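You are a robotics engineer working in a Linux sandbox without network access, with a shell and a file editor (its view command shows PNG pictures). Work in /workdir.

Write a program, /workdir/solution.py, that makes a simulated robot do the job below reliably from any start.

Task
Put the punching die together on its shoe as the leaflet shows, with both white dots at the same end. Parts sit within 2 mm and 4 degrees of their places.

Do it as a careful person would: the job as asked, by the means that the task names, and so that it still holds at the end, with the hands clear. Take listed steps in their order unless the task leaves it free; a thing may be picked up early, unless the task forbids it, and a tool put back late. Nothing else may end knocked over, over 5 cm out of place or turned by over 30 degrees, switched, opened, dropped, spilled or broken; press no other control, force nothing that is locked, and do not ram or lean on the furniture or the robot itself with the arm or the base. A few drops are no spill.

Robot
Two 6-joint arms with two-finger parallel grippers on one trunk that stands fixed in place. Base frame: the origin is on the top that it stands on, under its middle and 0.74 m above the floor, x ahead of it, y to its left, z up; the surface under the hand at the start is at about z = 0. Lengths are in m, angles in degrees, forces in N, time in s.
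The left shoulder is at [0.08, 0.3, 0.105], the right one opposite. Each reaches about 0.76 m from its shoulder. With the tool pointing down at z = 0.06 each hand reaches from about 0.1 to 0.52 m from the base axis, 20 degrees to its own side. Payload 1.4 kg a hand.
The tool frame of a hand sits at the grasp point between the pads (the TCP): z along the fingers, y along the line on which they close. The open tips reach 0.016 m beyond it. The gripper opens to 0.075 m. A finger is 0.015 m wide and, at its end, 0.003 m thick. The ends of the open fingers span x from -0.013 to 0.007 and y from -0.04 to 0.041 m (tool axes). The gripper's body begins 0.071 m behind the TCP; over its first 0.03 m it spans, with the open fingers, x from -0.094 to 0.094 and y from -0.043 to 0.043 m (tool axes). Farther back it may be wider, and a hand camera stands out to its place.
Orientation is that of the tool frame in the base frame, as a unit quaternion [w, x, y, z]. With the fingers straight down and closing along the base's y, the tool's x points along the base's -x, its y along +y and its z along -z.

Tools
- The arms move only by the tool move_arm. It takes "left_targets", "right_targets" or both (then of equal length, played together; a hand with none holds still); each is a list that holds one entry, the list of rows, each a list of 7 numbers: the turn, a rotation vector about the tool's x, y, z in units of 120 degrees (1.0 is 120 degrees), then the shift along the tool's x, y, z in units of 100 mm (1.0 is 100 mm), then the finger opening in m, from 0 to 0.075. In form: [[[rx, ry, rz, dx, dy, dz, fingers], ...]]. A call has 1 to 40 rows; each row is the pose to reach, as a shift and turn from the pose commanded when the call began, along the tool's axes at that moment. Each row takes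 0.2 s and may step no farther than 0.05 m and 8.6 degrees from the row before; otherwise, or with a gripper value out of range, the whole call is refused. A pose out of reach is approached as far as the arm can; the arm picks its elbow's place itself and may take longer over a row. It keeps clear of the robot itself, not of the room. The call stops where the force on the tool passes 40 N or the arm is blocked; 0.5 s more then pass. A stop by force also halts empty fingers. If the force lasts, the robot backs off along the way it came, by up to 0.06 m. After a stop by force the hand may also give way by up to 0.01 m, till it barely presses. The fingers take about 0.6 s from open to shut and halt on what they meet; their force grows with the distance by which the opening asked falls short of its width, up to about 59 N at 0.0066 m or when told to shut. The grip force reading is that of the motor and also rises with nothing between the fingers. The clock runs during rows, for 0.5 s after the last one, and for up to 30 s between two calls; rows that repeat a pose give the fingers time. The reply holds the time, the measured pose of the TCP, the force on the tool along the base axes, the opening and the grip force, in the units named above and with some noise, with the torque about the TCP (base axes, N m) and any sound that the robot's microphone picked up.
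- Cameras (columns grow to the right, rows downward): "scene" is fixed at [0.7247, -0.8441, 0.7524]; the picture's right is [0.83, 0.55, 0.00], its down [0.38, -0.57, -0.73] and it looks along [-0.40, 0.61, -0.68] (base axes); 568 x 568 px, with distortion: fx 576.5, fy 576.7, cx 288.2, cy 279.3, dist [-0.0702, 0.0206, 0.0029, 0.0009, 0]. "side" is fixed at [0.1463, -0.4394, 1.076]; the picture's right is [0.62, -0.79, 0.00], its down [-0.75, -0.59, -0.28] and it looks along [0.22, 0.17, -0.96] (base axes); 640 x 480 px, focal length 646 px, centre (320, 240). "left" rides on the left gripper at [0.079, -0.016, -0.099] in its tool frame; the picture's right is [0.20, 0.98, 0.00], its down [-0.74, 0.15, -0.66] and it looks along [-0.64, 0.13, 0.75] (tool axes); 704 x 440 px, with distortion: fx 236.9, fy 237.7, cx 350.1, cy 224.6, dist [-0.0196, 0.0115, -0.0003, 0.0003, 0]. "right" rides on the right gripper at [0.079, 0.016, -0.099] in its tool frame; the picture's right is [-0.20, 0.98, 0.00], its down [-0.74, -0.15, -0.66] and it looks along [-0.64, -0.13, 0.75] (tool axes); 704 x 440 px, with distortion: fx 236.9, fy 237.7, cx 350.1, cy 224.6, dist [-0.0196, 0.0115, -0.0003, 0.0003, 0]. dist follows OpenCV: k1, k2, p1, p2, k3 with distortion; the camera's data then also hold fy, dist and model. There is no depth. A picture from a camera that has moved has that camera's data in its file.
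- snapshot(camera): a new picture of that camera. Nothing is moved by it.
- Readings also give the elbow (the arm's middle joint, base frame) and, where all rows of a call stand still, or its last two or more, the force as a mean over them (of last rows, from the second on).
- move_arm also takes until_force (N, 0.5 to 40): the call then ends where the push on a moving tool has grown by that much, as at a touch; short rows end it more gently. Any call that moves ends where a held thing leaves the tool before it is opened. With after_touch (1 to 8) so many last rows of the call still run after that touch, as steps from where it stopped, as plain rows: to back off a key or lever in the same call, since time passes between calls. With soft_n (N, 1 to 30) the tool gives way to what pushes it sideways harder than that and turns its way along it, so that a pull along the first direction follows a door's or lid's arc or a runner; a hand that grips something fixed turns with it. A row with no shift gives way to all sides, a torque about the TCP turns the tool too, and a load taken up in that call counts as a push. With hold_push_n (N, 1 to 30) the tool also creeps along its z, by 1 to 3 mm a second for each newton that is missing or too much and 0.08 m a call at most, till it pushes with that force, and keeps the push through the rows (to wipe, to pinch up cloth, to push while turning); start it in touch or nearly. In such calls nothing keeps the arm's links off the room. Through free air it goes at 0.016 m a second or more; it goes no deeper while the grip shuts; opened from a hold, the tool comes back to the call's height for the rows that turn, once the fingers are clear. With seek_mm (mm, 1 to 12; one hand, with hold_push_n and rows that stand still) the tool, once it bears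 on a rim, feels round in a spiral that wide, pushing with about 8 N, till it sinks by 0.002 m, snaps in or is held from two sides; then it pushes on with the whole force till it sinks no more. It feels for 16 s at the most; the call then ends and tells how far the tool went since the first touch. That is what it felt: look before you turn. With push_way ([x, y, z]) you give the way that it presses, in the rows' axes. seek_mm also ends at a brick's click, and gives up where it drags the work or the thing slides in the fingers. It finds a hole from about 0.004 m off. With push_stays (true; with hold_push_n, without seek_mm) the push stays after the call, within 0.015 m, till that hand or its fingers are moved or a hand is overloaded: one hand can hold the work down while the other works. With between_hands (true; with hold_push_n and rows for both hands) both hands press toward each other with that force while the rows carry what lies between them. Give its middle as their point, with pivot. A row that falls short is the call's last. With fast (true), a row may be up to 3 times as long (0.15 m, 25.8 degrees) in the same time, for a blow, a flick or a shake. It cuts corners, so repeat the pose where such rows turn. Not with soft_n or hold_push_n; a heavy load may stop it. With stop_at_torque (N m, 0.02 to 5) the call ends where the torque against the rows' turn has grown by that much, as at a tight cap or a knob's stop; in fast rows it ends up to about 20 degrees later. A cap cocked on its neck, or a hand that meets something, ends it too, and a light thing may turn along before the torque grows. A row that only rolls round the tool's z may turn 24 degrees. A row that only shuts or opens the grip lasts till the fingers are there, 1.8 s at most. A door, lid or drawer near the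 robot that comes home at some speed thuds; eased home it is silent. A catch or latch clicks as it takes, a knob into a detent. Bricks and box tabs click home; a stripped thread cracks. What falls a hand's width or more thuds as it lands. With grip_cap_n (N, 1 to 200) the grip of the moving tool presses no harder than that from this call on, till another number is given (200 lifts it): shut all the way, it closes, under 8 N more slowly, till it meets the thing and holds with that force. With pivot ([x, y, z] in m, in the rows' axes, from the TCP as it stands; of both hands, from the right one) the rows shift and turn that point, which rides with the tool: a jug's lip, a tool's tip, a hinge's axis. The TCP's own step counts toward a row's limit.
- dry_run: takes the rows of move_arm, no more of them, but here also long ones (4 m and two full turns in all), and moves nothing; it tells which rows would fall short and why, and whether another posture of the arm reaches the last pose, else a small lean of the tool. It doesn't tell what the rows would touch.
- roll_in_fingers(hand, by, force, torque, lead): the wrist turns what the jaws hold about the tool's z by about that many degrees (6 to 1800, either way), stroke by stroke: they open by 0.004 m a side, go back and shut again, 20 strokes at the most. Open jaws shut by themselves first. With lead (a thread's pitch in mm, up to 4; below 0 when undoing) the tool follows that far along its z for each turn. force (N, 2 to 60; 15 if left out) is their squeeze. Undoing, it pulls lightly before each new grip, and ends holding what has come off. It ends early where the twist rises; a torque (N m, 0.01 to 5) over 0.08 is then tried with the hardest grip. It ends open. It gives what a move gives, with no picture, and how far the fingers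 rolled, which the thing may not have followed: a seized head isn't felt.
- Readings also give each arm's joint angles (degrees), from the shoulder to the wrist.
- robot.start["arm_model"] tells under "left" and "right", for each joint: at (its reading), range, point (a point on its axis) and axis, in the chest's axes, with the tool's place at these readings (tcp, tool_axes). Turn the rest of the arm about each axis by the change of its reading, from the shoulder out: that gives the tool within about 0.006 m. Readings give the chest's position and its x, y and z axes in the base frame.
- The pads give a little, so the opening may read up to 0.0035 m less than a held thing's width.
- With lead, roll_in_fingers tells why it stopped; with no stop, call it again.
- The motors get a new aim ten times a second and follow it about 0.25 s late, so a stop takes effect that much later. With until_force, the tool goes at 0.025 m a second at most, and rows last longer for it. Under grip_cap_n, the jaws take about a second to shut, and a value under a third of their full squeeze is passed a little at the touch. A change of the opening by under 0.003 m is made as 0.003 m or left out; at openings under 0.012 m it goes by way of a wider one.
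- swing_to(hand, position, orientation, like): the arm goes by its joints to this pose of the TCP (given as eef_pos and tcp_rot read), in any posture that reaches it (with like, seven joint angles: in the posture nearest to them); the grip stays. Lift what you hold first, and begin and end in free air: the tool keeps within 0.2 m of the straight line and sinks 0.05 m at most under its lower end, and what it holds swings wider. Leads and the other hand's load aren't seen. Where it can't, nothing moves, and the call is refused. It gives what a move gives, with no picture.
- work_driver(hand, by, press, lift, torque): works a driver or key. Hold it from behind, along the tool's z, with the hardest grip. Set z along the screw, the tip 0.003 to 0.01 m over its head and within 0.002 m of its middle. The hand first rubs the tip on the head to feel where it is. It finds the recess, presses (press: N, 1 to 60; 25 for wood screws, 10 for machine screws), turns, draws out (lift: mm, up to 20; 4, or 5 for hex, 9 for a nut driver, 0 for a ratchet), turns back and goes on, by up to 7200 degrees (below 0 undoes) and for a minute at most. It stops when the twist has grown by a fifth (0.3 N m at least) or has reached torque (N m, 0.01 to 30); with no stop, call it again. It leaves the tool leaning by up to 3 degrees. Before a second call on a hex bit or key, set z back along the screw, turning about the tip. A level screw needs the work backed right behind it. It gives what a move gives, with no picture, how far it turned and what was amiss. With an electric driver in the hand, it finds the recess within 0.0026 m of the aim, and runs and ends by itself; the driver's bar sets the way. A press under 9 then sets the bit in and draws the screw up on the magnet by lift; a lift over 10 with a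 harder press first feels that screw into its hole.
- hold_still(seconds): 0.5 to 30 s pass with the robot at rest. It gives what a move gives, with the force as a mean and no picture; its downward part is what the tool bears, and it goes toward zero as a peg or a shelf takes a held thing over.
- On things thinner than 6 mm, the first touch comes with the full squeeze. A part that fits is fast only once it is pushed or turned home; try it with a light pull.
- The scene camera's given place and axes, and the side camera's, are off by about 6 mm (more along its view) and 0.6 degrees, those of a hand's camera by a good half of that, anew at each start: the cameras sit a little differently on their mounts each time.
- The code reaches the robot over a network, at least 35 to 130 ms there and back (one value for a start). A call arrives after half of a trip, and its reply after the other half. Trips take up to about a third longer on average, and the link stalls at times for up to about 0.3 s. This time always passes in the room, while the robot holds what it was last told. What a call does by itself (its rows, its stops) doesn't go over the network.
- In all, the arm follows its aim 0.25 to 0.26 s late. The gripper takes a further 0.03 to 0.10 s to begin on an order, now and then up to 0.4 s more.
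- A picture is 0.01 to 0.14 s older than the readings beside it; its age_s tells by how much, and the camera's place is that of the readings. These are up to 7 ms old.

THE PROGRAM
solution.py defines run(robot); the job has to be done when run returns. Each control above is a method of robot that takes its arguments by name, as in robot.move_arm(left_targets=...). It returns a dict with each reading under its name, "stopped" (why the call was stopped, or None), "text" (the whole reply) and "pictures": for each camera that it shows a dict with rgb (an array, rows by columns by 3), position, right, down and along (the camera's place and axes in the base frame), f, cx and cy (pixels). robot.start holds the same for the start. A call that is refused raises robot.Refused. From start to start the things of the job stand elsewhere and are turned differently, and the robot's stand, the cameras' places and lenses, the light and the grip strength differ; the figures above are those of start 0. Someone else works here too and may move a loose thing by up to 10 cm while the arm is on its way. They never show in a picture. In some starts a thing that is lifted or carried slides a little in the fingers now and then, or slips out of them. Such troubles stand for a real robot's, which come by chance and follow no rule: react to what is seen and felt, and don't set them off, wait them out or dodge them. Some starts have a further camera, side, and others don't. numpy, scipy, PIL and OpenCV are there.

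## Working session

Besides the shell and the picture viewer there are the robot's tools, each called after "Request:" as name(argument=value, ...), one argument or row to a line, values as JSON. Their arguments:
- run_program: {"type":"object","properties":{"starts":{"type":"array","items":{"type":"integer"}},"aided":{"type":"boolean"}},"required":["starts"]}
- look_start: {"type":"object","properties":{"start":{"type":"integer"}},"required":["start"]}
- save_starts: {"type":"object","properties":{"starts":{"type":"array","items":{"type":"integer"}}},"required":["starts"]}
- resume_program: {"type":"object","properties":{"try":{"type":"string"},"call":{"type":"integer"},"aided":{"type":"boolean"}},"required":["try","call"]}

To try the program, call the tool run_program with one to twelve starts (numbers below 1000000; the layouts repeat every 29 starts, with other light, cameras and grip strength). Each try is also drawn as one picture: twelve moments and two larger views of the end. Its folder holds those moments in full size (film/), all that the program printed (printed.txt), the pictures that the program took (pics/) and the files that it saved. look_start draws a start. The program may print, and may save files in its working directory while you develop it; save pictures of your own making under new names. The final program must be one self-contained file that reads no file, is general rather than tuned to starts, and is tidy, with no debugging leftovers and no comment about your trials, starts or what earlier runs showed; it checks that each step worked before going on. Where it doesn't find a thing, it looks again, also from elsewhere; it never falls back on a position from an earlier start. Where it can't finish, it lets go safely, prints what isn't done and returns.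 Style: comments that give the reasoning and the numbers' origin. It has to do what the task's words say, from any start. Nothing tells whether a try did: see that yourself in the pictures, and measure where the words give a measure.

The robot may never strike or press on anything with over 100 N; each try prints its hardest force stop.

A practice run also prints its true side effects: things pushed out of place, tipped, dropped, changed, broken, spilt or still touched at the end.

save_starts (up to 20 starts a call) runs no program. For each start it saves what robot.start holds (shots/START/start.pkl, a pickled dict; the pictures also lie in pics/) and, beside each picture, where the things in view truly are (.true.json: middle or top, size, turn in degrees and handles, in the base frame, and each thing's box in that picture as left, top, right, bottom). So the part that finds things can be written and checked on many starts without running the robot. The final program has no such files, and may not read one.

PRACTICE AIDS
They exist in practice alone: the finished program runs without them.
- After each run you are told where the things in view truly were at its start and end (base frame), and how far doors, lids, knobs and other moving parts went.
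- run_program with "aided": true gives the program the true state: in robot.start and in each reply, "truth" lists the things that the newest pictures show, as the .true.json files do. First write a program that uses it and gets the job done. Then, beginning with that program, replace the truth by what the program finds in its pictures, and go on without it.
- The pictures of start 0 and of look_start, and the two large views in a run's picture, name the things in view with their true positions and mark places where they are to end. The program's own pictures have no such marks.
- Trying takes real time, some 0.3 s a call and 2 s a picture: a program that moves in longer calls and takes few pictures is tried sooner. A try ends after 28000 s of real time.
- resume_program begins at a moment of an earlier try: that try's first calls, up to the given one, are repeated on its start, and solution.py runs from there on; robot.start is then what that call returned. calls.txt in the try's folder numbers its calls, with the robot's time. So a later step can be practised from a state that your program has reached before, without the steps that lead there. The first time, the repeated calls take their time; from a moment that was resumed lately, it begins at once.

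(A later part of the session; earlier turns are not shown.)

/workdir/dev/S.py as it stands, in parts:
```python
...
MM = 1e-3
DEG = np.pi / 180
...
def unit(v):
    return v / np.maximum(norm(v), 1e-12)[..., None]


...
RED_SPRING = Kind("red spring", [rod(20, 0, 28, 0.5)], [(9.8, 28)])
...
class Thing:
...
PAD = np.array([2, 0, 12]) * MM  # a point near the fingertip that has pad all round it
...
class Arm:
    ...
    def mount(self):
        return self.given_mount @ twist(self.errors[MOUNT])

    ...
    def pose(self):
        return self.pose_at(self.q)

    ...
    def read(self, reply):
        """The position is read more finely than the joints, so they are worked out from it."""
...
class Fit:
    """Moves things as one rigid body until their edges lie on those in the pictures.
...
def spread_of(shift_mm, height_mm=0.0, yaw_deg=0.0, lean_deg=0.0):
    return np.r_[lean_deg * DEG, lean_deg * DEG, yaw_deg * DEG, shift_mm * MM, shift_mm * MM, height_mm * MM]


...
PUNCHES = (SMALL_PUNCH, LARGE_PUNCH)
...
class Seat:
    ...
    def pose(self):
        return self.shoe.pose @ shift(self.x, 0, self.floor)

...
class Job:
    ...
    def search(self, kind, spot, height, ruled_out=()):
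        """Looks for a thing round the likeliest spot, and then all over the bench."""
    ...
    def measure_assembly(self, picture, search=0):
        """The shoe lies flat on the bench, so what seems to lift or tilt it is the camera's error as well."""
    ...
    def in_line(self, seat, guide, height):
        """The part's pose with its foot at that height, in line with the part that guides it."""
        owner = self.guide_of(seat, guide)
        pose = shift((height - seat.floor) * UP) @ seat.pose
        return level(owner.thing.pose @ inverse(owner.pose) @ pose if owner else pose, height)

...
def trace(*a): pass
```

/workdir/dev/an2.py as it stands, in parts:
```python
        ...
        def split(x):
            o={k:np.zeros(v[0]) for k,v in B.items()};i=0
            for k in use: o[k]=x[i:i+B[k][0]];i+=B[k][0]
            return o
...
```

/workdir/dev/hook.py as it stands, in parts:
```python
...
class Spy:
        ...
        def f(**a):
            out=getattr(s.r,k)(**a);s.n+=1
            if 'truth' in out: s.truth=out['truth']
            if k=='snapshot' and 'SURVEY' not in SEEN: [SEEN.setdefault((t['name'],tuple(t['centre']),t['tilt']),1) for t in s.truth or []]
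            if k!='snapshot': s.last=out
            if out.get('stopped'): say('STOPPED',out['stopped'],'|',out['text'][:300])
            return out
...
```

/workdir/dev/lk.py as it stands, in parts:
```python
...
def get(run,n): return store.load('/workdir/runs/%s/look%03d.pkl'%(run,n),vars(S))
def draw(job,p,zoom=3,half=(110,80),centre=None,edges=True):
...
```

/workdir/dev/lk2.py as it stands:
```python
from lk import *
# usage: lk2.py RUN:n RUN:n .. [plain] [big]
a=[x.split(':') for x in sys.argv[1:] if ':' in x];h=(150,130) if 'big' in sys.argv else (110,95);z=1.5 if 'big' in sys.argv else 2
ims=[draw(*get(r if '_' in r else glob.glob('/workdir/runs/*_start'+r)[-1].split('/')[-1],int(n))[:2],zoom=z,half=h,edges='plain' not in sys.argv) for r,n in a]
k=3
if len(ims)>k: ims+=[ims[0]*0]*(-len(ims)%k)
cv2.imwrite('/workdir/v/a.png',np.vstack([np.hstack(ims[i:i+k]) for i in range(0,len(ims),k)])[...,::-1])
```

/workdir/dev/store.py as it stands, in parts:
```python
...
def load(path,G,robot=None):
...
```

```bash
cd /workdir && cat > dev/tr.sh <<'EOF'
#!/bin/sh
# usage: tr.sh START FROM TO  (compact trace)
awk -v a=$2 -v b=$3 '$1>=a && $1<=b' $(ls -d /workdir/runs/*_start$1 | tail -1)/trace.txt | grep -v " look \|fit assembly\|CHECKP${4:+\|$4}" | sed 's/doubt.*//; s/  */ /g; s/turn.*Fz/Fz/; s/lag.*//; s/ bias.*//; s/ note//; s/x \[-*0.0 -*0.0 -*0.0\]//; s/\(\.[0-9][0-9]\)[0-9][0-9]*/\1/g' | cut -c1-130
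EOF
chmod +x dev/tr.sh; dev/tr.sh 341 366 413 " down "; python3 dev/lk2.py 341:383 341:386 341:391 341:398 341:404 341:412
```

```text
366 inhand 0 small punch [-0.1 -0.3 -0.0] [0.1 -0.0 -0.1] ev [48 44 41 26] sup 0.78 n 76
366 fit guide red spring sup 0.79 n 60  [-0.1 0.1 0.0] -0.14 
369 push z72.5 rtz [-1.4 0.2 0.5] Fz 6
370 push z71.1 rtz [-1.4 0.2 1.7] Fz 8
371 push z69.8 rtz [-1.4 0.0 2.8] Fz 10
371 try 0 offset [0. 0.] tried [-1.22 -0.6 ] deep 1.4 aside 0.2
373 inhand 0 small punch [-0.2 -0.2 -0.0] [0.1 -0.0 -0.1] ev [44 41 38 28] sup 0.74 n 76
373 fit guide red spring sup 0.76 n 59  [-0.0 0.0 -0.0] -0.10 
376 push z72.5 rtz [-0.6 -0.2 -1.7] Fz 3
377 push z71.1 rtz [-1.5 -0.3 -0.9] Fz 2
378 push z69.7 rtz [-0.4 -1.2 0.1] Fz 2
379 push z68.4 rtz [-0.3 -0.4 0.3] Fz -1
380 push z67.0 rtz [-0.4 -0.7 0.3] Fz 2
380 try 1 offset [0.3 0.15] tried [-0.05 -0.34] deep 6.7 aside 0.5
381 push z57.0 rtz [-0.2 -0.1 -1.7] Fz 2
383 inhand 0 small punch [0.0 0.0 0.0] [0.0 0.0 -0.1] ev [20 16 3 4] sup 0.83 n 30
383 fit guide stripper plate sup 0.65 n 211  [0.0 0.0 0.1] 0.03 
385 push z44.5 rtz [-0.3 -0.3 0.3] Fz 2
386 push z43.1 rtz [-0.3 -0.0 1.3] Fz 6
387 push z41.7 rtz [-0.4 -0.1 2.3] Fz 7
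388 push z40.4 rtz [-0.5 -0.1 3.5] Fz 9
388 try 0 offset [0. 0.] tried [-0.09 -0.41] deep 2.1 aside 0.2
390 inhand 0 small punch [0.0 0.0 -0.0] [0.1 -0.0 -0.1] ev [20 14 2 3] sup 0.85 n 28
390 fit guide stripper plate sup 0.68 n 211  [-0.0 -0.0 0.0] -0.01 
392 push z44.5 rtz [-0.6 0.3 0.1] Fz 0
393 push z43.1 rtz [-0.7 -0.0 1.0] Fz 5
394 push z41.8 rtz [-0.7 0.1 2.2] Fz 8
395 push z40.4 rtz [-0.6 -0.1 3.4] Fz 8
395 try 1 offset [0.58 0.2 ] tried [-0.11 0.13] deep 2.2 aside 0.5
397 inhand 0 small punch [-0.0 0.0 -0.0] [0.0 -0.0 -0.1] ev [20 15 2 4] sup 0.80 n 30
397 fit guide stripper plate sup 0.66 n 209  [0.0 -0.0 0.0] -0.01 
399 push z44.5 rtz [-0.9 -0.6 0.4] Fz 2
400 push z43.1 rtz [-0.9 -0.5 1.3] Fz 5
401 push z41.7 rtz [-1.1 0.1 2.5] Fz 6
401 try 2 offset [0.88 0.2 ] tried [ 0.44 -0.79] deep 1.7 aside 0.7
403 inhand 0 small punch [-0.0 0.0 -0.0] [0.0 -0.0 -0.1] ev [21 16 2 4] sup 0.82 n 32
403 fit guide stripper plate sup 0.65 n 212  [-0.0 -0.0 0.0] -0.01 
406 push z44.5 rtz [-0.8 0.1 0.4] Fz 2
407 push z43.1 rtz [-0.9 -0.2 1.6] Fz 6
408 push z41.7 rtz [-0.9 -0.2 2.8] Fz 7
408 try 3 offset [0.98 0.29] tried [ 0.26 -0.1 ] deep 1.5 aside 0.3
409 push z47.0 rtz [-0.3 -0.4 0.5] Fz -3
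411 glide z131.5 rtz [-1.8 0.4 -1.3] Fz -3
412 fit best 0 of 1 small punch sup 0.18 n 28 x [0.1 -0.1 0.0] [-0.1 -0.2 -3.1] -0.03 
412 fit best 4 of 10 small punch sup 0.22 n 60 x [-0.2 0.2 -0.0] [0.3 0.3 1.8] -0.07 
412 proud 17.8 lean 0.3 support 0.22
412 TROUBLE the small punch is not where it was | width 26.2 tool [385 -81 142]Traceback (most recent call last):
  File "/workdir/dev/lk2.py", line 4, in <module>
    ims=[draw(*get(r if '_' in r else glob.glob('/workdir/runs/*_start'+r)[-1].split('/')[-1],int(n))[:2],zoom=z,half=h,edges='plain' not in sys.argv) for r,n in a]
               ~~~^^^^^^^^^^^^^^^^^^^^^^^^^^^^^^^^^^^^^^^^^^^^^^^^^^^^^^^^^^^^^^^^^^^^^^^^^^^^^^^^^^^
  File "/workdir/dev/lk.py", line 5, in get
    def get(run,n): return store.load('/workdir/runs/%s/look%03d.pkl'%(run,n),vars(S))
                           ~~~~~~~~~~^^^^^^^^^^^^^^^^^^^^^^^^^^^^^^^^^^^^^^^^^^^^^^^^^
  File "/workdir/dev/store.py", line 28, in load
    with open(path,'rb') as f: return U(f).load()
         ~~~~^^^^^^^^^^^
FileNotFoundError: [Errno 2] No such file or directory: '/workdir/runs/024_start341/look386.pkl'
```

View /workdir/v/a.png

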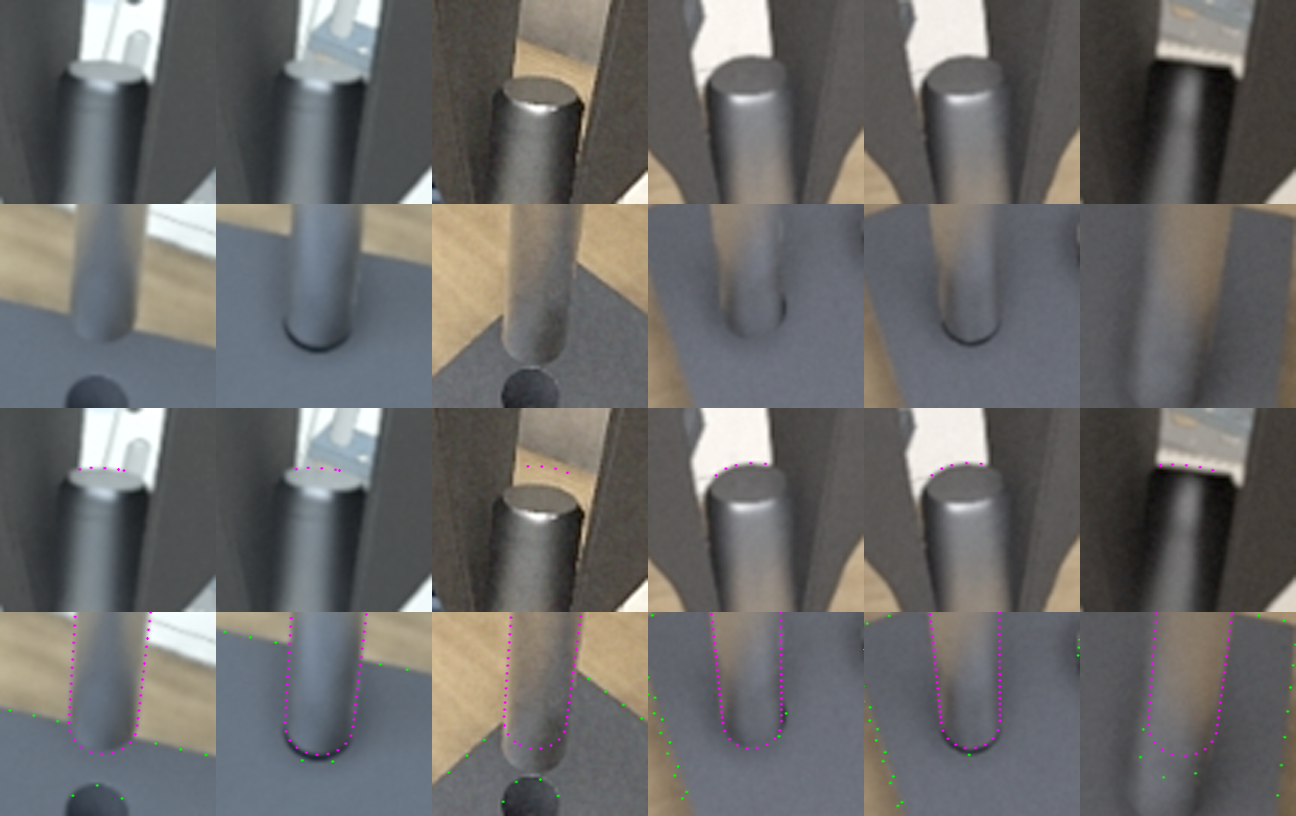

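```bash
cd /workdir && python3 dev/lk2.py 341:373 341:383 341:403 341:412 && dev/tr.sh 339 583 698 " down \|push\|inhand 0\|fit best\|glide\|travel" | head -60
```

```text
585 proud 0.2 lean 0.1 support 0.78
585 fit earlier red spring sup 0.83 n 36 x [0.2 0.1 -0.0] [0.1 -0.3 0.0] -0.11 
585 fit earlier yellow spring sup 0.85 n 97 x [-0.5 -0.1 0.0] [-0.1 -0.6 -0.1] -0.22 
585 PLAN large punch 25 at [0.30 -0.15] right cost 0.3 pitch 15 drop 0 t 1381
587 fit loose large punch sup 0.64 n 106  [11.3 2.7 -0.2] -0.22 
591 width 22.7 of 24.0
592 fit loose large punch sup 0.54 n 102  [0.4 0.5 -0.6] -0.13 
592 held off (tool axes) [-0.1 0.1 -0.0] [0.4 0.3 -0.3]
595 fit guide yellow spring sup 0.83 n 73  [0.1 -0.3 0.0] -0.22 
597 fit guide yellow spring sup 0.80 n 69  [-0.0 -0.1 -0.0] -0.25 
603 try 0 offset [0. 0.] tried [-0.06 0.07] deep 6.9 aside 0.1
606 fit guide stripper plate sup 0.66 n 202  [-0.0 -0.1 -0.0] -0.07 
611 try 0 offset [0. 0.] tried [-0.13 0.43] deep 1.8 aside 1.0
613 fit guide stripper plate sup 0.69 n 201  [-0.0 -0.0 -0.0] -0.06 
618 try 1 offset [-0.39 -0.39] tried [0.03 0.17] deep 0.6 aside 0.2
620 fit guide stripper plate sup 0.67 n 201  [-0.0 -0.0 -0.0] -0.03 
624 try 2 offset [-0.78 -0.39] tried [-0.03 -0.11] deep 1.7 aside 0.2
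626 fit guide stripper plate sup 0.66 n 200  [-0.0 -0.0 -0.0] -0.04 
632 try 3 offset [-0.98 -0.39] tried [-0.62 0.39] deep 2.0 aside 0.3
636 proud 21.5 lean 0.3 support 0.29
636 TROUBLE the large punch is not where it was | width 32.6 tool [480 -113 145]
642 search large punch [0.48 -0.11] 0.24U[508 -149 72] 0.22U[485 -50 48] 0.19U[523 -162 72] t 1651
646 search large punch [0.51 -0.15] 0.20U[522 -37 23] 0.16U[562 -150 47] 0.15U[487 -50 47] t 1671
650 search large punch [0.45 -0.11] 0.18U[527 -52 23] 0.16U[486 -49 48] 0.16U[486 -48 47] t 1690
654 search large punch [0.45 -0.33] 0.24L[681 -492 28] 0.15L[614 -418 28] 0.13L[550 -200 35] t 1709
658 search large punch [0.68 -0.49] 0.20L[708 -478 30] 0.16U[485 -111 60] 0.14U[484 -110 60] t 1725
663 search large punch [0.45 0.11] 0.19U[521 -51 23] 0.16U[485 -111 60] 0.14U[487 -79 47] t 1743
668 search large punch [0.22 -0.11] 0.41U[485 -109 62] 0.10U[430 -82 72] 0.08L[421 -101 35] t 1760
668 PLAN top plate 0 at [0.67 -0.48] right cost 5.8 pitch 40 drop 0 t 1761
671 fit loose top plate sup 0.70 n 237 x [-0.0 -0.0 0.2] [11.3 5.4 0.2] -0.05 
671 TROUBLE out of the right arm's reach | width 34.2 tool [651 -483 90]
673 PLAN top plate 0 at [0.68 -0.48] right cost 7.1 pitch 45 drop 0 t 1772
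675 fit loose top plate sup 0.68 n 234 x [0.0 0.0 -0.1] [0.4 -0.3 0.1] 0.06 
679 width 19.2 of 20.0
680 fit loose top plate sup 0.58 n 243 x [-0.0 -0.0 -0.2] [0.9 -0.9 0.2] -0.14 
680 held off (tool axes) [-0.2 -0.5 0.1] [-2.6 -0.2 -2.4]
689 try 0 offset [0. 0.] tried [ 0.58 -0.2 ] deep 5.8 aside 0.8
690 depth [5.11 5.64] off [0.44 0.16 0.44 0.16]
693 press -1 z117.8 F [-3 -2 -4] 
694 press -1 z117.8 F [-4 -2 -5] 
697 proud -0.3 lean 2.3 support 0.7
```

View /workdir/v/a.png

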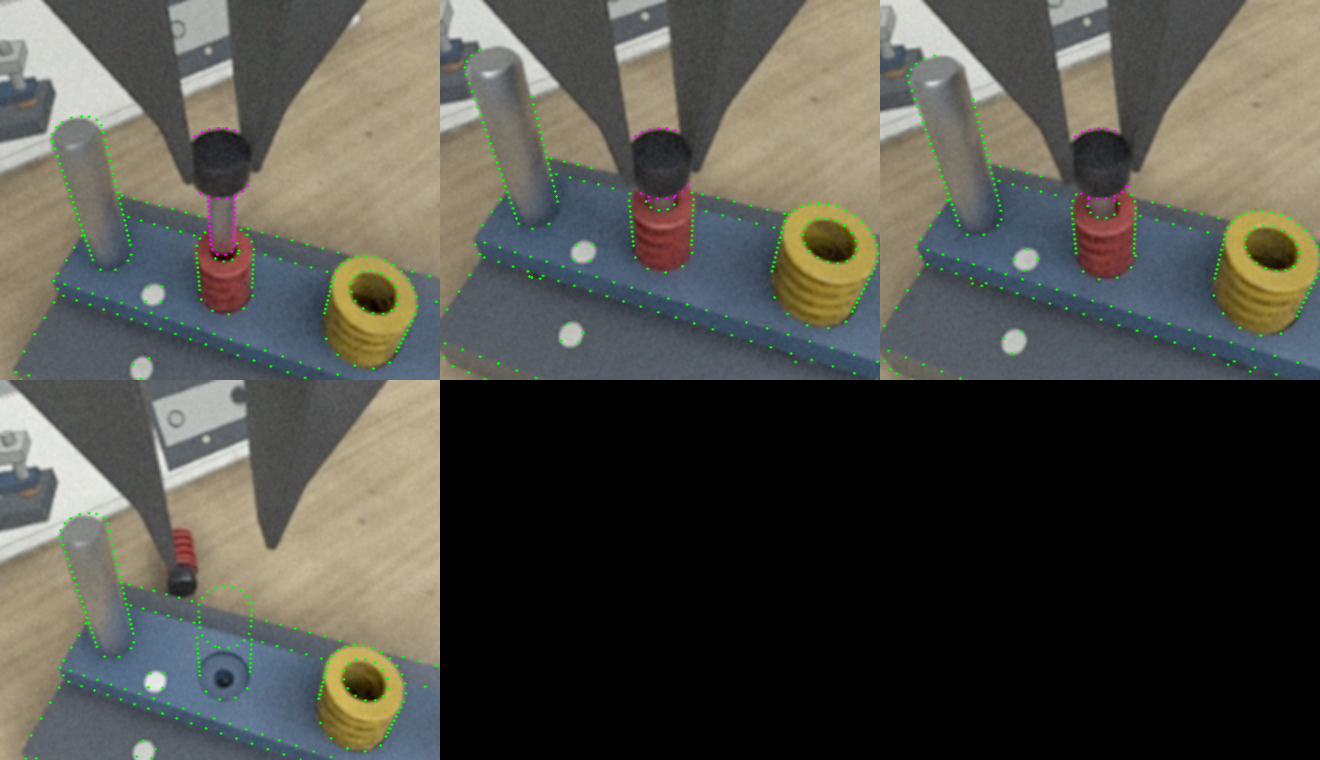

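```bash
cd /workdir
dev/tr.sh 330 100 122 " down "; dev/tr.sh 344 318 352 " down "; python3 dev/lk2.py 330:115 330:121 330:163 344:330 344:344 344:386
```

```text
100 fit loose large button sup 0.65 n 132  [-0.0 -0.1 -0.2] -0.04 
102 glide z31.3 rtz [3.6 -0.7 4.6] Fz -1
103 push z26.9 rtz [-1.8 -0.7 0.5] Fz -0
104 width 26.2 of 27.6
105 fit loose large button sup 0.54 n 132  [0.3 -1.1 1.4] 0.08 
105 held off (tool axes) [0.1 -0.1 -0.1] [-0.2 -0.2 0.1]
106 glide z32.4 rtz [-4.2 0.9 -6.3] Fz -5
107 travel right [23 -7 132 11 1 -1] err [-2.6 -0.7 -0.9]
108 inhand 0 large button [-0.0 -0.1 -0.0] [0.5 -0.0 0.3] ev [62 57 39 46] sup 0.62 n 132
110 inhand 0 large button [0.0 0.4 -0.0] [0.3 -0.0 -0.2] ev [65 61 40 47] sup 0.65 n 130
112 push z22.5 rtz [3.1 0.7 2.2] Fz 4
113 push z17.0 rtz [8.2 -0.6 7.0] Fz 9
113 try 0 offset [0. 0.] tried [2.66 1.81] deep -0.0 aside 5.2
114 inhand 0 large button [-0.0 0.2 -0.0] [-0.0 -0.0 -0.0] ev [48 43 25 13] sup 0.60 n 107
114 depth [-1.52] off [8.64 3.14]
116 inhand 0 large button [-0.0 0.5 -0.0] [0.2 -0.1 0.0] ev [59 31 36 39] sup 0.60 n 130
119 push z22.5 rtz [2.4 -0.0 2.6] Fz 2
120 push z17.0 rtz [8.8 -0.9 7.3] Fz 7
120 try 1 offset [0. 0.] tried [2.21 0.91] deep -0.3 aside 6.5
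121 inhand 0 large button [0.1 0.3 0.0] [0.1 0.0 0.1] ev [65 33 31 53] sup 0.65 n 130
121 depth [-1.6] off [8.68 4.21]
318 inhand 0 red spring [0.0 0.0 0.0] [-0.1 0.0 0.1] ev [38 36 5 20] sup 0.70 n 70
318 fit guide stripper plate sup 0.62 n 266  [-0.1 -0.0 -0.0] -0.04 
320 inhand 0 red spring [0.0 -0.0 -0.0] [-0.1 -0.0 0.1] ev [37 36 12 23] sup 0.68 n 70
320 fit guide stripper plate sup 0.64 n 247  [-0.0 -0.0 -0.0] 0.02 
322 push z47.5 rtz [-0.2 -0.5 -1.1] Fz 5
323 push z44.8 rtz [-0.2 -0.9 1.4] Fz 9
323 try 0 offset [0. 0.] tried [ 0.06 -0.55] deep 2.8 aside 0.3
324 inhand 0 red spring [-0.0 -0.1 -0.0] [-0.0 -0.0 0.2] ev [17 11 -1 4] sup 0.54 n 42
324 fit guide stripper plate sup 0.65 n 233  [-0.0 0.1 -0.0] -0.08 
324 depth [2.06] off [ 0.11 -0.99]
325 push z44.8 rtz [-0.1 -0.9 1.7] Fz 6
326 press -1 z64.7 F [-7 -2 -1] 
327 press -1 z65.0 F [-6 -2 -2] 
329 glide z87.7 rtz [-0.0 -0.4 0.4] Fz -2
330 fit best 0 of 1 red spring sup 0.58 n 102 x [-0.3 0.4 0.0] [0.1 0.1 1.7] 0.08 
330 fit best 1 of 2 red spring sup 0.61 n 110 x [-0.3 0.4 0.0] [0.1 0.2 -2.2] 0.04 
330 proud 1.8 lean 0.6 support 0.61
331 travel right [21 25 78 67 0 5] err [0.7 -0.3 0.1]
332 fit best 0 of 1 red spring sup 0.52 n 107 x [-0.3 0.6 -0.0] [0.4 0.2 2.4] 0.07 
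332 fit best 1 of 2 red spring sup 0.52 n 107 x [-0.4 0.7 0.0] [0.4 0.3 -1.5] 0.03 
332 proud 2.5 lean 0.8 support 0.52
334 glide z70.6 rtz [0.2 -0.8 -1.0] Fz -2
335 push z65.6 rtz [0.9 -0.1 0.0] Fz -0
336 width 18.7 of 20.0
337 inhand 0 red spring [0.1 -0.0 -0.0] [-0.1 0.2 0.0] ev [34 22 1 23] sup 0.58 n 78
337 fit guide stripper plate sup 0.62 n 231  [-0.2 -0.1 0.0] -0.00 
339 inhand 0 red spring [0.0 -0.0 -0.0] [-0.1 0.1 0.1] ev [41 39 -1 29] sup 0.67 n 78
339 fit guide stripper plate sup 0.67 n 235  [-0.0 -0.0 0.0] -0.04 
342 push z47.5 rtz [0.0 -0.6 0.8] Fz 2
343 push z44.8 rtz [0.1 -1.1 3.0] Fz 7
343 try 0 offset [0. 0.] tried [ 0.21 -0.51] deep 1.2 aside 0.5
344 inhand 0 red spring [0.0 -0.0 -0.0] [-0.1 0.1 0.1] ev [37 16 -0 20] sup 0.63 n 78
344 fit guide stripper plate sup 0.59 n 231  [-0.0 -0.0 0.0] -0.03 
344 depth [0.52] off [-0.17 0.35]
346 inhand 0 red spring [-0.0 -0.0 -0.0] [-0.2 0.0 0.1] ev [40 39 -0 27] sup 0.67 n 77
346 fit guide stripper plate sup 0.64 n 234  [0.0 -0.0 0.0] -0.04 
348 push z47.5 rtz [0.7 0.0 0.9] Fz 4
349 push z44.8 rtz [0.5 0.2 3.2] Fz 10
349 try 1 offset [-0.6 0.15] tried [0.03 0.41] deep 1.0 aside 0.2
350 inhand 0 red spring [-0.0 -0.0 -0.0] [-0.1 0.0 0.1] ev [40 37 -0 24] sup 0.66 n 78
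350 fit guide stripper plate sup 0.62 n 231  [0.0 0.0 -0.0] -0.06 
350 depth [0.32] off [-0.01 0.42]
352 inhand 0 red spring [-0.0 -0.1 -0.0] [-0.1 0.0 0.1] ev [42 40 0 28] sup 0.69 n 78
352 fit guide stripper plate sup 0.64 n 231  [0.0 -0.0 0.0] -0.03 Traceback (most recent call last):
  File "/workdir/dev/lk2.py", line 4, in <module>
    ims=[draw(*get(r if '_' in r else glob.glob('/workdir/runs/*_start'+r)[-1].split('/')[-1],int(n))[:2],zoom=z,half=h,edges='plain' not in sys.argv) for r,n in a]
               ~~~^^^^^^^^^^^^^^^^^^^^^^^^^^^^^^^^^^^^^^^^^^^^^^^^^^^^^^^^^^^^^^^^^^^^^^^^^^^^^^^^^^^
  File "/workdir/dev/lk.py", line 5, in get
    def get(run,n): return store.load('/workdir/runs/%s/look%03d.pkl'%(run,n),vars(S))
                           ~~~~~~~~~~^^^^^^^^^^^^^^^^^^^^^^^^^^^^^^^^^^^^^^^^^^^^^^^^^
  File "/workdir/dev/store.py", line 28, in load
    with open(path,'rb') as f: return U(f).load()
         ~~~~^^^^^^^^^^^
FileNotFoundError: [Errno 2] No such file or directory: '/workdir/runs/024_start330/look115.pkl'
```

```bash
cd /workdir && python3 dev/lk2.py 330:110 330:114 330:163 344:332 344:344 344:386; dev/tr.sh 330 181 215 " down \|push\|fit best" | head -30;  dev/tr.sh 344 411 450 " down \|push\|fit best\|inhand\|guide" | head -20
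```

```text
181 inhand 0 large button [-0.0 0.2 0.0] [-0.0 0.1 0.1] ev [32 31 12 13] sup 0.49 n 93
181 depth [-0.16] off [2.29 1.09]
181 TROUBLE the large button does not go in | width 26.2 tool [397 -161 57]
184 glide z41.2 rtz [0.8 -1.0 1.4] Fz -3
185 travel right [18 12 116 3 -1 -2] err [0.5 -0.9 1.3]
186 inhand 0 large button [-0.0 0.2 -0.0] [-0.3 0.0 -0.3] ev [44 25 13 10] sup 0.49 n 129
189 press -1 z30.1 F [-3 -1 -1] 
190 press -1 z30.3 F [4 2 -1] 
192 glide z56.9 rtz [1.7 0.3 2.4] Fz -5
192 PLAN large button 25 at [0.52 -0.14] right cost 0.3 pitch 15 drop 0 t 463
193 travel right [18 46 52 67 1 -2] err [1.1 0.2 0.5]
194 fit loose large button sup 0.59 n 129  [-7.4 -3.3 0.1] 0.08 
196 glide z30.6 rtz [0.0 0.1 -2.0] Fz 2
198 width 26.5 of 27.6
199 fit loose large button sup 0.53 n 123  [0.3 0.1 0.1] 0.09 
199 held off (tool axes) [-0.0 -0.2 -0.0] [-0.8 0.2 0.2]
200 glide z32.5 rtz [-0.2 -0.4 0.5] Fz -2
201 travel right [23 17 95 53 1 -1] err [-0.6 0.9 0.1]
202 inhand 0 large button [-0.0 -0.1 0.0] [0.1 -0.0 0.1] ev [62 58 37 45] sup 0.66 n 122
204 inhand 0 large button [-0.0 -0.0 -0.0] [0.1 -0.0 -0.1] ev [64 59 15 47] sup 0.67 n 122
207 try 0 offset [0. 0.] tried [ 0.39 -0.61] deep 4.4 aside 0.7
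208 inhand 0 large button [0.1 -0.1 -0.0] [0.0 0.0 -0.1] ev [40 36 16 23] sup 0.61 n 86
208 depth [3.52] off [0.1 0.31]
209 press 14 z21.0 F [-3 -1 6] 
210 press 14 z20.2 F [-3 -2 7] 
211 press 18 z19.3 F [-3 -1 9] 
212 press 22 z17.5 F [-3 -1 11] 
213 press 22 z16.0 F [-0 0 13] 
214 press 22 z15.4 F [-0 -0 14] 
215 press 26 z12.9 F [2 1 13] 
411 depth [-1.01] off [-1.07 0.26]
411 TROUBLE the red spring does not go in | width 18.7 tool [421 -154 77]
414 glide z76.1 rtz [0.0 0.1 0.9] Fz -2
415 travel right [35 9 107 56 -1 5] err [0.4 0.4 -0.4]
419 press -1 z18.5 F [-3 -2 -0] 
420 press -1 z19.5 F [-4 -2 -1] 
422 glide z55.8 rtz [-0.5 -0.4 1.1] Fz -3
422 PLAN red spring -25 at [0.31 -0.11] right cost 0.0 pitch 10 drop 0 t 1040
423 travel right [35 8 108 55 -0 6] err [1.0 -0.2 -0.0]
424 fit loose red spring sup 0.89 n 100  [-2.9 -1.2 0.1] -0.02 
426 glide z21.8 rtz [0.1 0.1 -0.5] Fz 2
428 width 18.7 of 20.0
429 fit loose red spring sup 0.76 n 75  [0.2 -0.5 0.3] -0.02 
429 held off (tool axes) [0.1 -0.3 0.1] [-0.4 0.4 -0.1]
430 glide z40.8 rtz [0.6 0.6 2.5] Fz 1
431 travel right [21 25 79 66 0 5] err [1.1 -0.6 0.6]
437 try 0 offset [0. 0.] tried [-0.42 0.56] deep 2.9 aside 0.4
438 depth [2.48] off [-0.21 -0.53]
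440 press -1 z63.9 F [3 1 2] 
441 press -1 z64.1 F [-1 -1 -2] 
```

View /workdir/v/a.png

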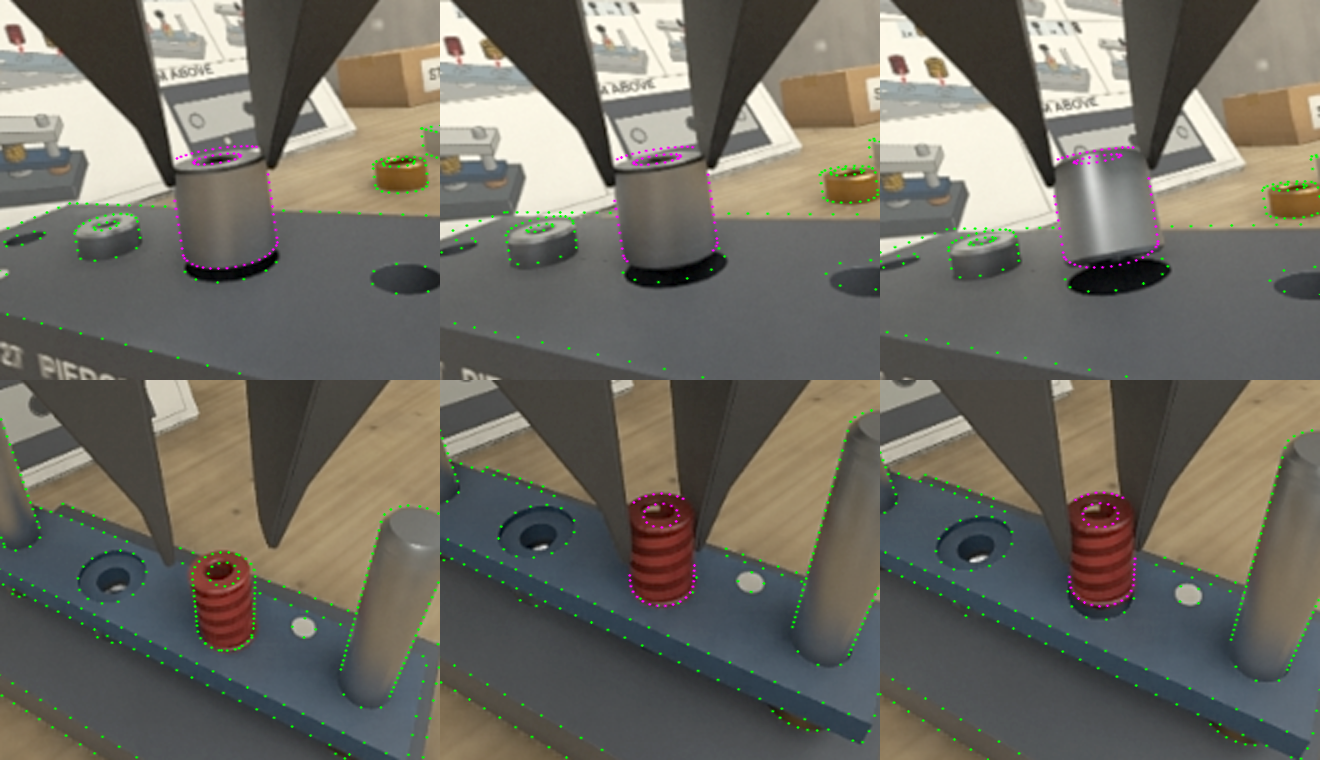

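```bash
cd /workdir && cat > dev/x3.py <<'EOF'
from lk import *
S.trace=lambda *a:None
ims=[]
for n in (330,332,337):
    job,p,_=get('024_start344',n);job.measure_assembly(p);seat=job.seats[7];t=[t for t in job.bench.things if t.kind is RED_SPRING][0]
    for sp in (spread_of(.3,3,0,.5),spread_of(.5,1.5,0,5)):
      for z in (0,.0027):
        T=Thing(RED_SPRING,job.in_line(seat,seat.guide,seat.floor+z));f=Fit([T],[p],sp,[o for o in job.bench.things if o is not t]);print(n,round(f.support,2),f.count,f.x[:2]/DEG,f.x[3:6]/MM+[0,0,z/MM])
    t.pose=job.in_line(seat,seat.guide,seat.floor)
    ims.append(np.vstack([draw(job,p,zoom=5,half=(32,36),edges=e,centre=t.middle) for e in (False,True)]))
cv2.imwrite('/workdir/v/a.png',np.hstack(ims)[...,::-1])
EOF
cd dev; python3 x3.py
```

```text
330 0.58 102 [-0.26  0.43] [0.09 0.1  1.7 ]
330 0.59 102 [-0.29  0.43] [0.08 0.12 1.75]
330 0.65 99 [-2.14  2.66] [-0.37 -0.44  1.61]
330 0.78 94 [3.22 8.1 ] [-0.66 -0.24  0.85]
332 0.52 107 [-0.35  0.63] [0.36 0.21 2.38]
332 0.52 107 [-0.4   0.66] [0.37 0.23 2.49]
332 0.7 101 [0.7  6.63] [-0.54 -0.73  1.16]
332 0.8 97 [3.19 8.31] [-1.   -0.12  0.78]
337 0.37 54 [0.03 0.03] [-0.19 -0.06  0.38]
337 0.62 78 [-0.11 -0.12] [-0.27  0.04  2.85]
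337 0.46 53 [-0.44  2.34] [-0.55 -0.11  0.07]
337 0.64 78 [-1.07 -0.86] [-0.37  0.19  3.32]
```

View /workdir/v/a.png

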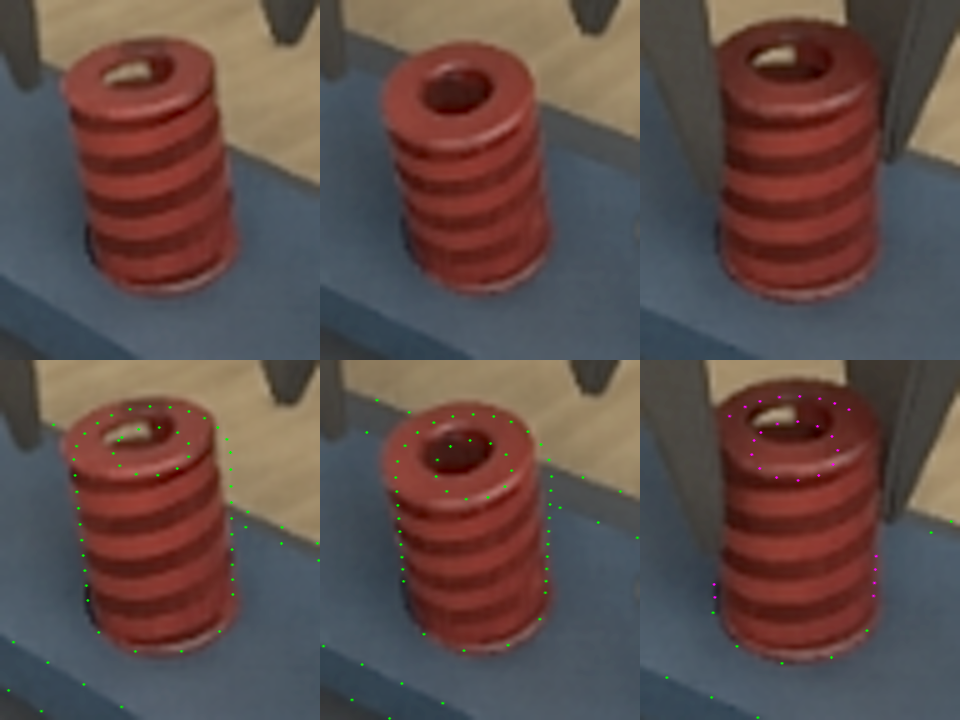

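```bash
cd /workdir
dev/tr.sh 326 144 164 " down \|glide\|travel"; dev/tr.sh 339 138 156 " down \|glide\|travel\|push"; cat > dev/x3.py <<'EOF'
from lk import *
for s in (339,330,344):
    fs=sorted(glob.glob('/workdir/runs/024_start%d/cp*.pkl'%s));P0=None;o=[]
    for f in fs[::4]+fs[-1:]:
        job=store.load(f,vars(S));P=np.array([p.eye for p in job.calibration.pictures[:20]])
        if P0 is None: P0=P
        o.append('%s:%s'%(f[-7:-4],((P-P0).mean(0)/MM).round(1)))
    print(s,*o)
EOF
cd dev; python3 x3.py; python3 lk2.py 326:151 326:154 326:156 339:147 339:150 339:152 big
```

```text
144 fit best 0 of 1 pillar sup 0.56 n 132 x [-0.1 0.2 0.0] [0.2 0.1 -0.4] 0.01 
144 fit best 0 of 6 pillar sup 0.56 n 132 x [-0.1 0.2 0.0] [0.2 0.1 -0.4] 0.01 
144 proud -0.4 lean 0.2 support 0.56
144 PLAN pillar 74 at [0.56 0.39] left cost 1.5 pitch 25 drop 0 t 311
146 fit loose pillar sup 0.65 n 126  [0.4 -0.2 -0.0] -0.04 
149 push z81.7 rtz [-2.1 -0.1 -0.3] Fz 3
150 width 15.4 of 15.9
151 fit loose pillar sup 0.47 n 85  [0.7 0.9 -0.1] -0.06 
151 held off (tool axes) [0.0 0.4 -0.1] [3.1 -0.2 -0.8]
155 inhand 0 pillar [-0.3 -0.1 0.0] [-0.1 0.1 -0.0] ev [64 60 50 46] sup 0.62 n 137
157 inhand 0 pillar [0.0 -0.5 0.0] [0.1 0.1 -0.1] ev [49 44 25 26] sup 0.51 n 135
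161 push z22.5 rtz [-2.1 0.7 0.9] Fz 7
162 push z17.0 rtz [4.9 0.4 4.9] Fz 11
162 try 0 offset [0. 0.] tried [-1.22 1.82] deep 2.1 aside 7.0
163 inhand 0 pillar [0.1 -0.0 0.0] [-0.3 0.3 0.0] ev [44 42 32 37] sup 0.47 n 137
163 depth [0.49] off [ 3.54 -4.03]
138 fit best 0 of 1 pillar sup 0.51 n 136 x [0.0 0.1 -0.0] [-0.0 0.0 -0.6] 0.04 
138 fit best 0 of 6 pillar sup 0.51 n 136 x [0.0 0.1 -0.0] [-0.0 0.0 -0.6] 0.04 
138 proud -0.6 lean 0.1 support 0.51
138 PLAN pillar 74 at [0.16 0.00] right cost 0.2 pitch 15 drop 0 t 307
140 fit loose pillar sup 0.65 n 121  [0.7 -0.4 -0.1] -0.12 
144 width 15.0 of 15.9
145 fit loose pillar sup 0.38 n 67  [5.3 9.4 1.8] 0.37 
145 held off (tool axes) [0.0 0.1 0.1] [10.5 1.6 -0.3]
148 inhand 0 pillar [0.2 0.3 -0.0] [-0.3 0.0 0.2] ev [36 19 17 20] sup 0.46 n 114
150 slid 1 pillar [0.1 -0.1 0.0] [9.8 0.1 1.0] ev [10 23 19 10] sup 0.42 n 100
153 try 0 offset [0. 0.] tried [0.02 0.02] deep -1.9 aside 1.3
154 slid 1 pillar [0.1 -0.0 0.0] [-5.3 0.1 0.9] ev [34 37 33 27] sup 0.54 n 106
154 depth [-4.39] off [-2.95 -1.26]
156 inhand 0 pillar [-0.0 -0.0 0.0] [-0.1 0.0 0.1] ev [37 35 31 25] sup 0.49 n 107
339 044:[0. 0. 0.] 223:[ 3.7  1.1 -0.5] 394:[7.6 2.3 0.1] 504:[ 8.8  2.6 -0.1] 585:[11.1  2.6 -0.3] 673:[11.9  2.8 -0.4]
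330 044:[0. 0. 0.] 192:[1.5 0.  0.7] 312:[2.5 0.4 0.8] 421:[3.6 0.7 0.8] 512:[4.3 0.9 1. ]
344 044:[0. 0. 0.] 155:[ 1.1  0.2 -1.2] 237:[ 2.4  0.4 -1.2] 330:[ 3.8  0.6 -1.2] 467:[ 7.4  1.7 -1.2] 550:[ 8.1  1.7 -1.1]Traceback (most recent call last):
  File "/workdir/dev/lk2.py", line 4, in <module>
    ims=[draw(*get(r if '_' in r else glob.glob('/workdir/runs/*_start'+r)[-1].split('/')[-1],int(n))[:2],zoom=z,half=h,edges='plain' not in sys.argv) for r,n in a]
               ~~~^^^^^^^^^^^^^^^^^^^^^^^^^^^^^^^^^^^^^^^^^^^^^^^^^^^^^^^^^^^^^^^^^^^^^^^^^^^^^^^^^^^
  File "/workdir/dev/lk.py", line 5, in get
    def get(run,n): return store.load('/workdir/runs/%s/look%03d.pkl'%(run,n),vars(S))
                           ~~~~~~~~~~^^^^^^^^^^^^^^^^^^^^^^^^^^^^^^^^^^^^^^^^^^^^^^^^^
  File "/workdir/dev/store.py", line 28, in load
    with open(path,'rb') as f: return U(f).load()
         ~~~~^^^^^^^^^^^
FileNotFoundError: [Errno 2] No such file or directory: '/workdir/runs/024_start326/look154.pkl'
```

```bash
cd /workdir && cat > dev/tries.py <<'EOF'
import sys,glob,re,collections,numpy as np
R=collections.defaultdict(list)
for pre in sys.argv[1:]:
  for f in sorted(glob.glob('/workdir/runs/%s*/trace.txt'%pre)):
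    kind=None;seq=[];out=[];pitch=0
    for l in open(f):
        m=re.search(r'PLAN (\w+ ?[a-z]*) -?\d+ at.*pitch (-?\d+)',l)
        if m: kind=m[1];pitch=m[2];out.append('| %s p%s:'%(kind.replace(' ','')[:9],pitch))
        m=re.search(r'try (\d+) ',l)
        if m:
            if m[1]=='0': out.append('1')
            else: out[-1]=str(int(m[1])+1)
        m=re.search(r' press (\d\d) ',l)
        if m and kind=='pillar' and out[-1][0]!='P': out.append('P')
        if 'TROUBLE' in l: out.append('T')
    print(f.split('/')[-2][-3:],' '.join(out).replace(': ',':').replace('button','b').replace('small','s').replace('large','l').replace('| ','|'))
EOF
python3 dev/tries.py 023 024 | cut -c1-300
```

```text
301 |sbutt p10:1 T
302 |sbutt p10:T |sbutt p10:1 |lbutt p10:1 |pillar p15:1 |pillar p10:1 |collar p15:1 |collar p30:1 |stripperp p10:|stripperp p10:1 |redspring p10:1 |yellowspr p40:3 |spunc p10:1 2 |lpunc p10:1 1 |topplate p15:1
303 |sbutt p10:1 |lbutt p10:1 |pillar p20:3 |pillar p25:T
304 T T T T T T T T T
305 |sbutt p10:T |sbutt p15:1 |lbutt p10:1 |pillar p10:1 |pillar p10:1 |collar p15:1 |collar p40:T |collar p45:1 |stripperp p10:1 |redspring p10:1 |yellowspr p10:1 |spunc p35:1 4 T |spunc p-30:T |spunc p-30:T |spunc p20:T T
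306 |sbutt p10:1 |lbutt p5:1 |pillar p10:7 |pillar p10:3 |collar p15:1 |collar p20:1 |stripperp p5:1 |redspring p10:1 |yellowspr p10:5 |spunc p10:1 1 |lpunc p-10:1 1 |topplate p10:|topplate p10:1
324 |sbutt p10:1 |lbutt p10:1 |pillar p15:1 |pillar p25:1 P T T
326 |sbutt p10:1 |lbutt p10:1 |pillar p15:1 |pillar p25:7 P T |pillar p-45:T |pillar p50:T T
330 |sbutt p10:1 |lbutt p45:12 T |lbutt p15:1 |pillar p15:3 |pillar p10:1 |collar p15:1 |collar p15:1 |stripperp p5:|stripperp p10:1 |redspring p20:3 |yellowspr p10:1 |spunc p10:1 1 |lpunc p5:1 1 |topplate p30:1
332 |sbutt p10:4 |lbutt p10:1 |pillar p15:1 |pillar p25:1 |collar p15:1 |collar p15:1 |stripperp p30:1 |redspring p10:2 |yellowspr p5:1 |spunc p10:1 1 |lpunc p10:3 4 |topplate p10:1
333 |sbutt p10:1 |lbutt p10:1 |pillar p20:1 P T T |pillar p25:T T T T T T T T T T T T T T T T T T T T T T T T T T T T T T T T T T T T T T T T T T T T
334 |sbutt p10:1 |lbutt p10:1 |pillar p10:2 |pillar p10:2 P T T
339 |sbutt p15:1 |lbutt p10:1 |pillar p25:1 |pillar p15:7 P T |pillar p50:1 P T |pillar p-50:12 T |pillar p15:1 |collar p25:1 |collar p15:1 |stripperp p-15:2 |redspring p15:1 |yellowspr p30:T |yellowspr p30:T |yellowspr p35:2 |spunc p20:1 2 |lpunc p15:1 4 T |topplate p40:T |topplate p45:1
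340 |sbutt p10:1 |lbutt p10:1 |pillar p10:1 |pillar p15:5 |collar p15:1 |collar p40:1 |stripperp p15:1 |redspring p20:1 |yellowspr p10:1 |spunc p10:1 2 |lpunc p5:1 1 |topplate p20:1
341 |sbutt p10:2 |lbutt p20:1 |pillar p15:1 P |pillar p10:2 |collar p15:1 |collar p30:1 |stripperp p5:|stripperp p10:1 |redspring p30:1 |yellowspr p15:2 |spunc p10:2 4 T T
344 |sbutt p10:1 |lbutt p30:1 |pillar p10:1 |pillar p15:1 |collar p15:T |collar p15:1 |collar p30:1 |stripperp p10:|stripperp p10:1 |redspring p20:1 12 T |redspring p10:1 |yellowspr p10:1 |spunc p-10:1 2 |lpunc p10:1 2 |topplate p15:1
```

```bash
cd /workdir && cat > dev/tries2.py <<'EOF'
from lk import *
import re,collections,os
R=collections.defaultdict(list)
for pre in sys.argv[1:]:
  for f in sorted(glob.glob('/workdir/runs/%s*/trace.txt'%pre)):
    run=f.split('/')[-2];L=open(f).read().split('\n');last=None;seq=[];S_=[]
    for l in L:
        w=l.split()
        if len(w)>1 and w[1]=='look' and os.path.exists('/workdir/runs/%s/look%03d.pkl'%(run,int(w[0]))): last=int(w[0])
        m=re.search(r'try (\d+) offset \[(.*?)\] tried \[(.*?)\] deep (\S+)',l)
        if m:
            if m[1]=='0':
                job,p,_=get(run,last);t=p.arm.held;a=p.arm
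                sight=unit((a.pose[:3,:3]@(PAD-a.mount[:3,3]))[:2]);B=np.array([sight,[-sight[1],sight[0]]])
                key=t.kind.name+(' 2' if t.kind in PUNCHES and t.pose[2,3]<.06 else '');seq=[];R[key].append((run[-3:],seq))
            seq.append((B@np.array(m[3].split(),float),float(m[4]),B@np.array(m[2].split(),float)))
for k in R:
    if ' 2' in k:
        for r,seq in R[k]: print(k,r,*['(%.1f %.1f)%s'%(*x,'OK' if d>5 else '') for x,d,o in seq])
for k in R:
    m=np.array([x-o for r,seq in R[k] for x,d,o in seq if len(seq)<8]);print(k.ljust(15),len(m),'miss',m.mean(0).round(2),m.std(0).round(2),'last of retries',np.round([seq[-1][0] for r,seq in R[k] if 1<len(seq)<8],1).tolist())
EOF
cd dev; python3 tries2.py 024
```

```text
small punch 2 330 (-0.5 -0.2)OK
small punch 2 332 (0.2 0.4)OK
small punch 2 339 (-0.6 -0.1) (0.2 0.4)OK
small punch 2 340 (-1.4 0.6) (0.0 0.3)OK
small punch 2 341 (-0.2 -0.4) (-0.1 0.1) (0.3 -0.9) (0.2 -0.1)
small punch 2 344 (-0.5 0.5) (0.5 0.1)OK
large punch 2 330 (0.2 -0.1)OK
large punch 2 332 (0.3 0.5) (0.3 -0.2) (0.3 0.4) (0.3 -0.6)
large punch 2 339 (0.0 0.4) (0.1 0.1) (-0.1 -0.1) (-0.4 0.6)
large punch 2 340 (-0.6 0.4)OK
large punch 2 344 (-0.3 0.2) (0.9 -0.5)OK
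small button    14 miss [-0.32 -0.21] [0.58 0.58] last of retries [[0.8, 0.6], [0.5, -0.4]]
large button    10 miss [ 0.23 -0.08] [0.41 0.32] last of retries []
pillar          42 miss [-0.21  0.07] [0.87 0.43] last of retries [[-0.8, 0.2], [0.8, 0.1], [-0.7, -0.5], [1.1, -0.1], [0.9, -0.9], [0.8, -0.6], [1.5, -0.3]]
collar          12 miss [-0.27  0.07] [0.41 0.37] last of retries []
stripper plate  7 miss [-0.13  0.11] [0.67 0.44] last of retries [[0.8, 1.0]]
red spring      10 miss [-0.06  0.07] [0.66 0.45] last of retries [[-0.8, -0.1], [-0.2, -0.3]]
yellow spring   8 miss [ 0.07 -0.08] [0.7  0.56] last of retries [[-0.3, 0.4], [0.0, -0.2]]
small punch     7 miss [-0.18  0.01] [0.62 0.37] last of retries [[-0.1, -0.3]]
small punch 2   12 miss [-0.43  0.06] [0.42 0.43] last of retries [[0.2, 0.4], [0.0, 0.3], [0.2, -0.1], [0.5, 0.1]]
large punch     7 miss [-0.42  0.21] [0.63 0.6 ] last of retries [[0.3, 0.6]]
large punch 2   12 miss [0.4  0.13] [0.5  0.38] last of retries [[0.3, -0.6], [-0.4, 0.6], [0.9, -0.5]]
top plate       5 miss [-0.14  0.18] [0.53 0.39] last of retries []
```

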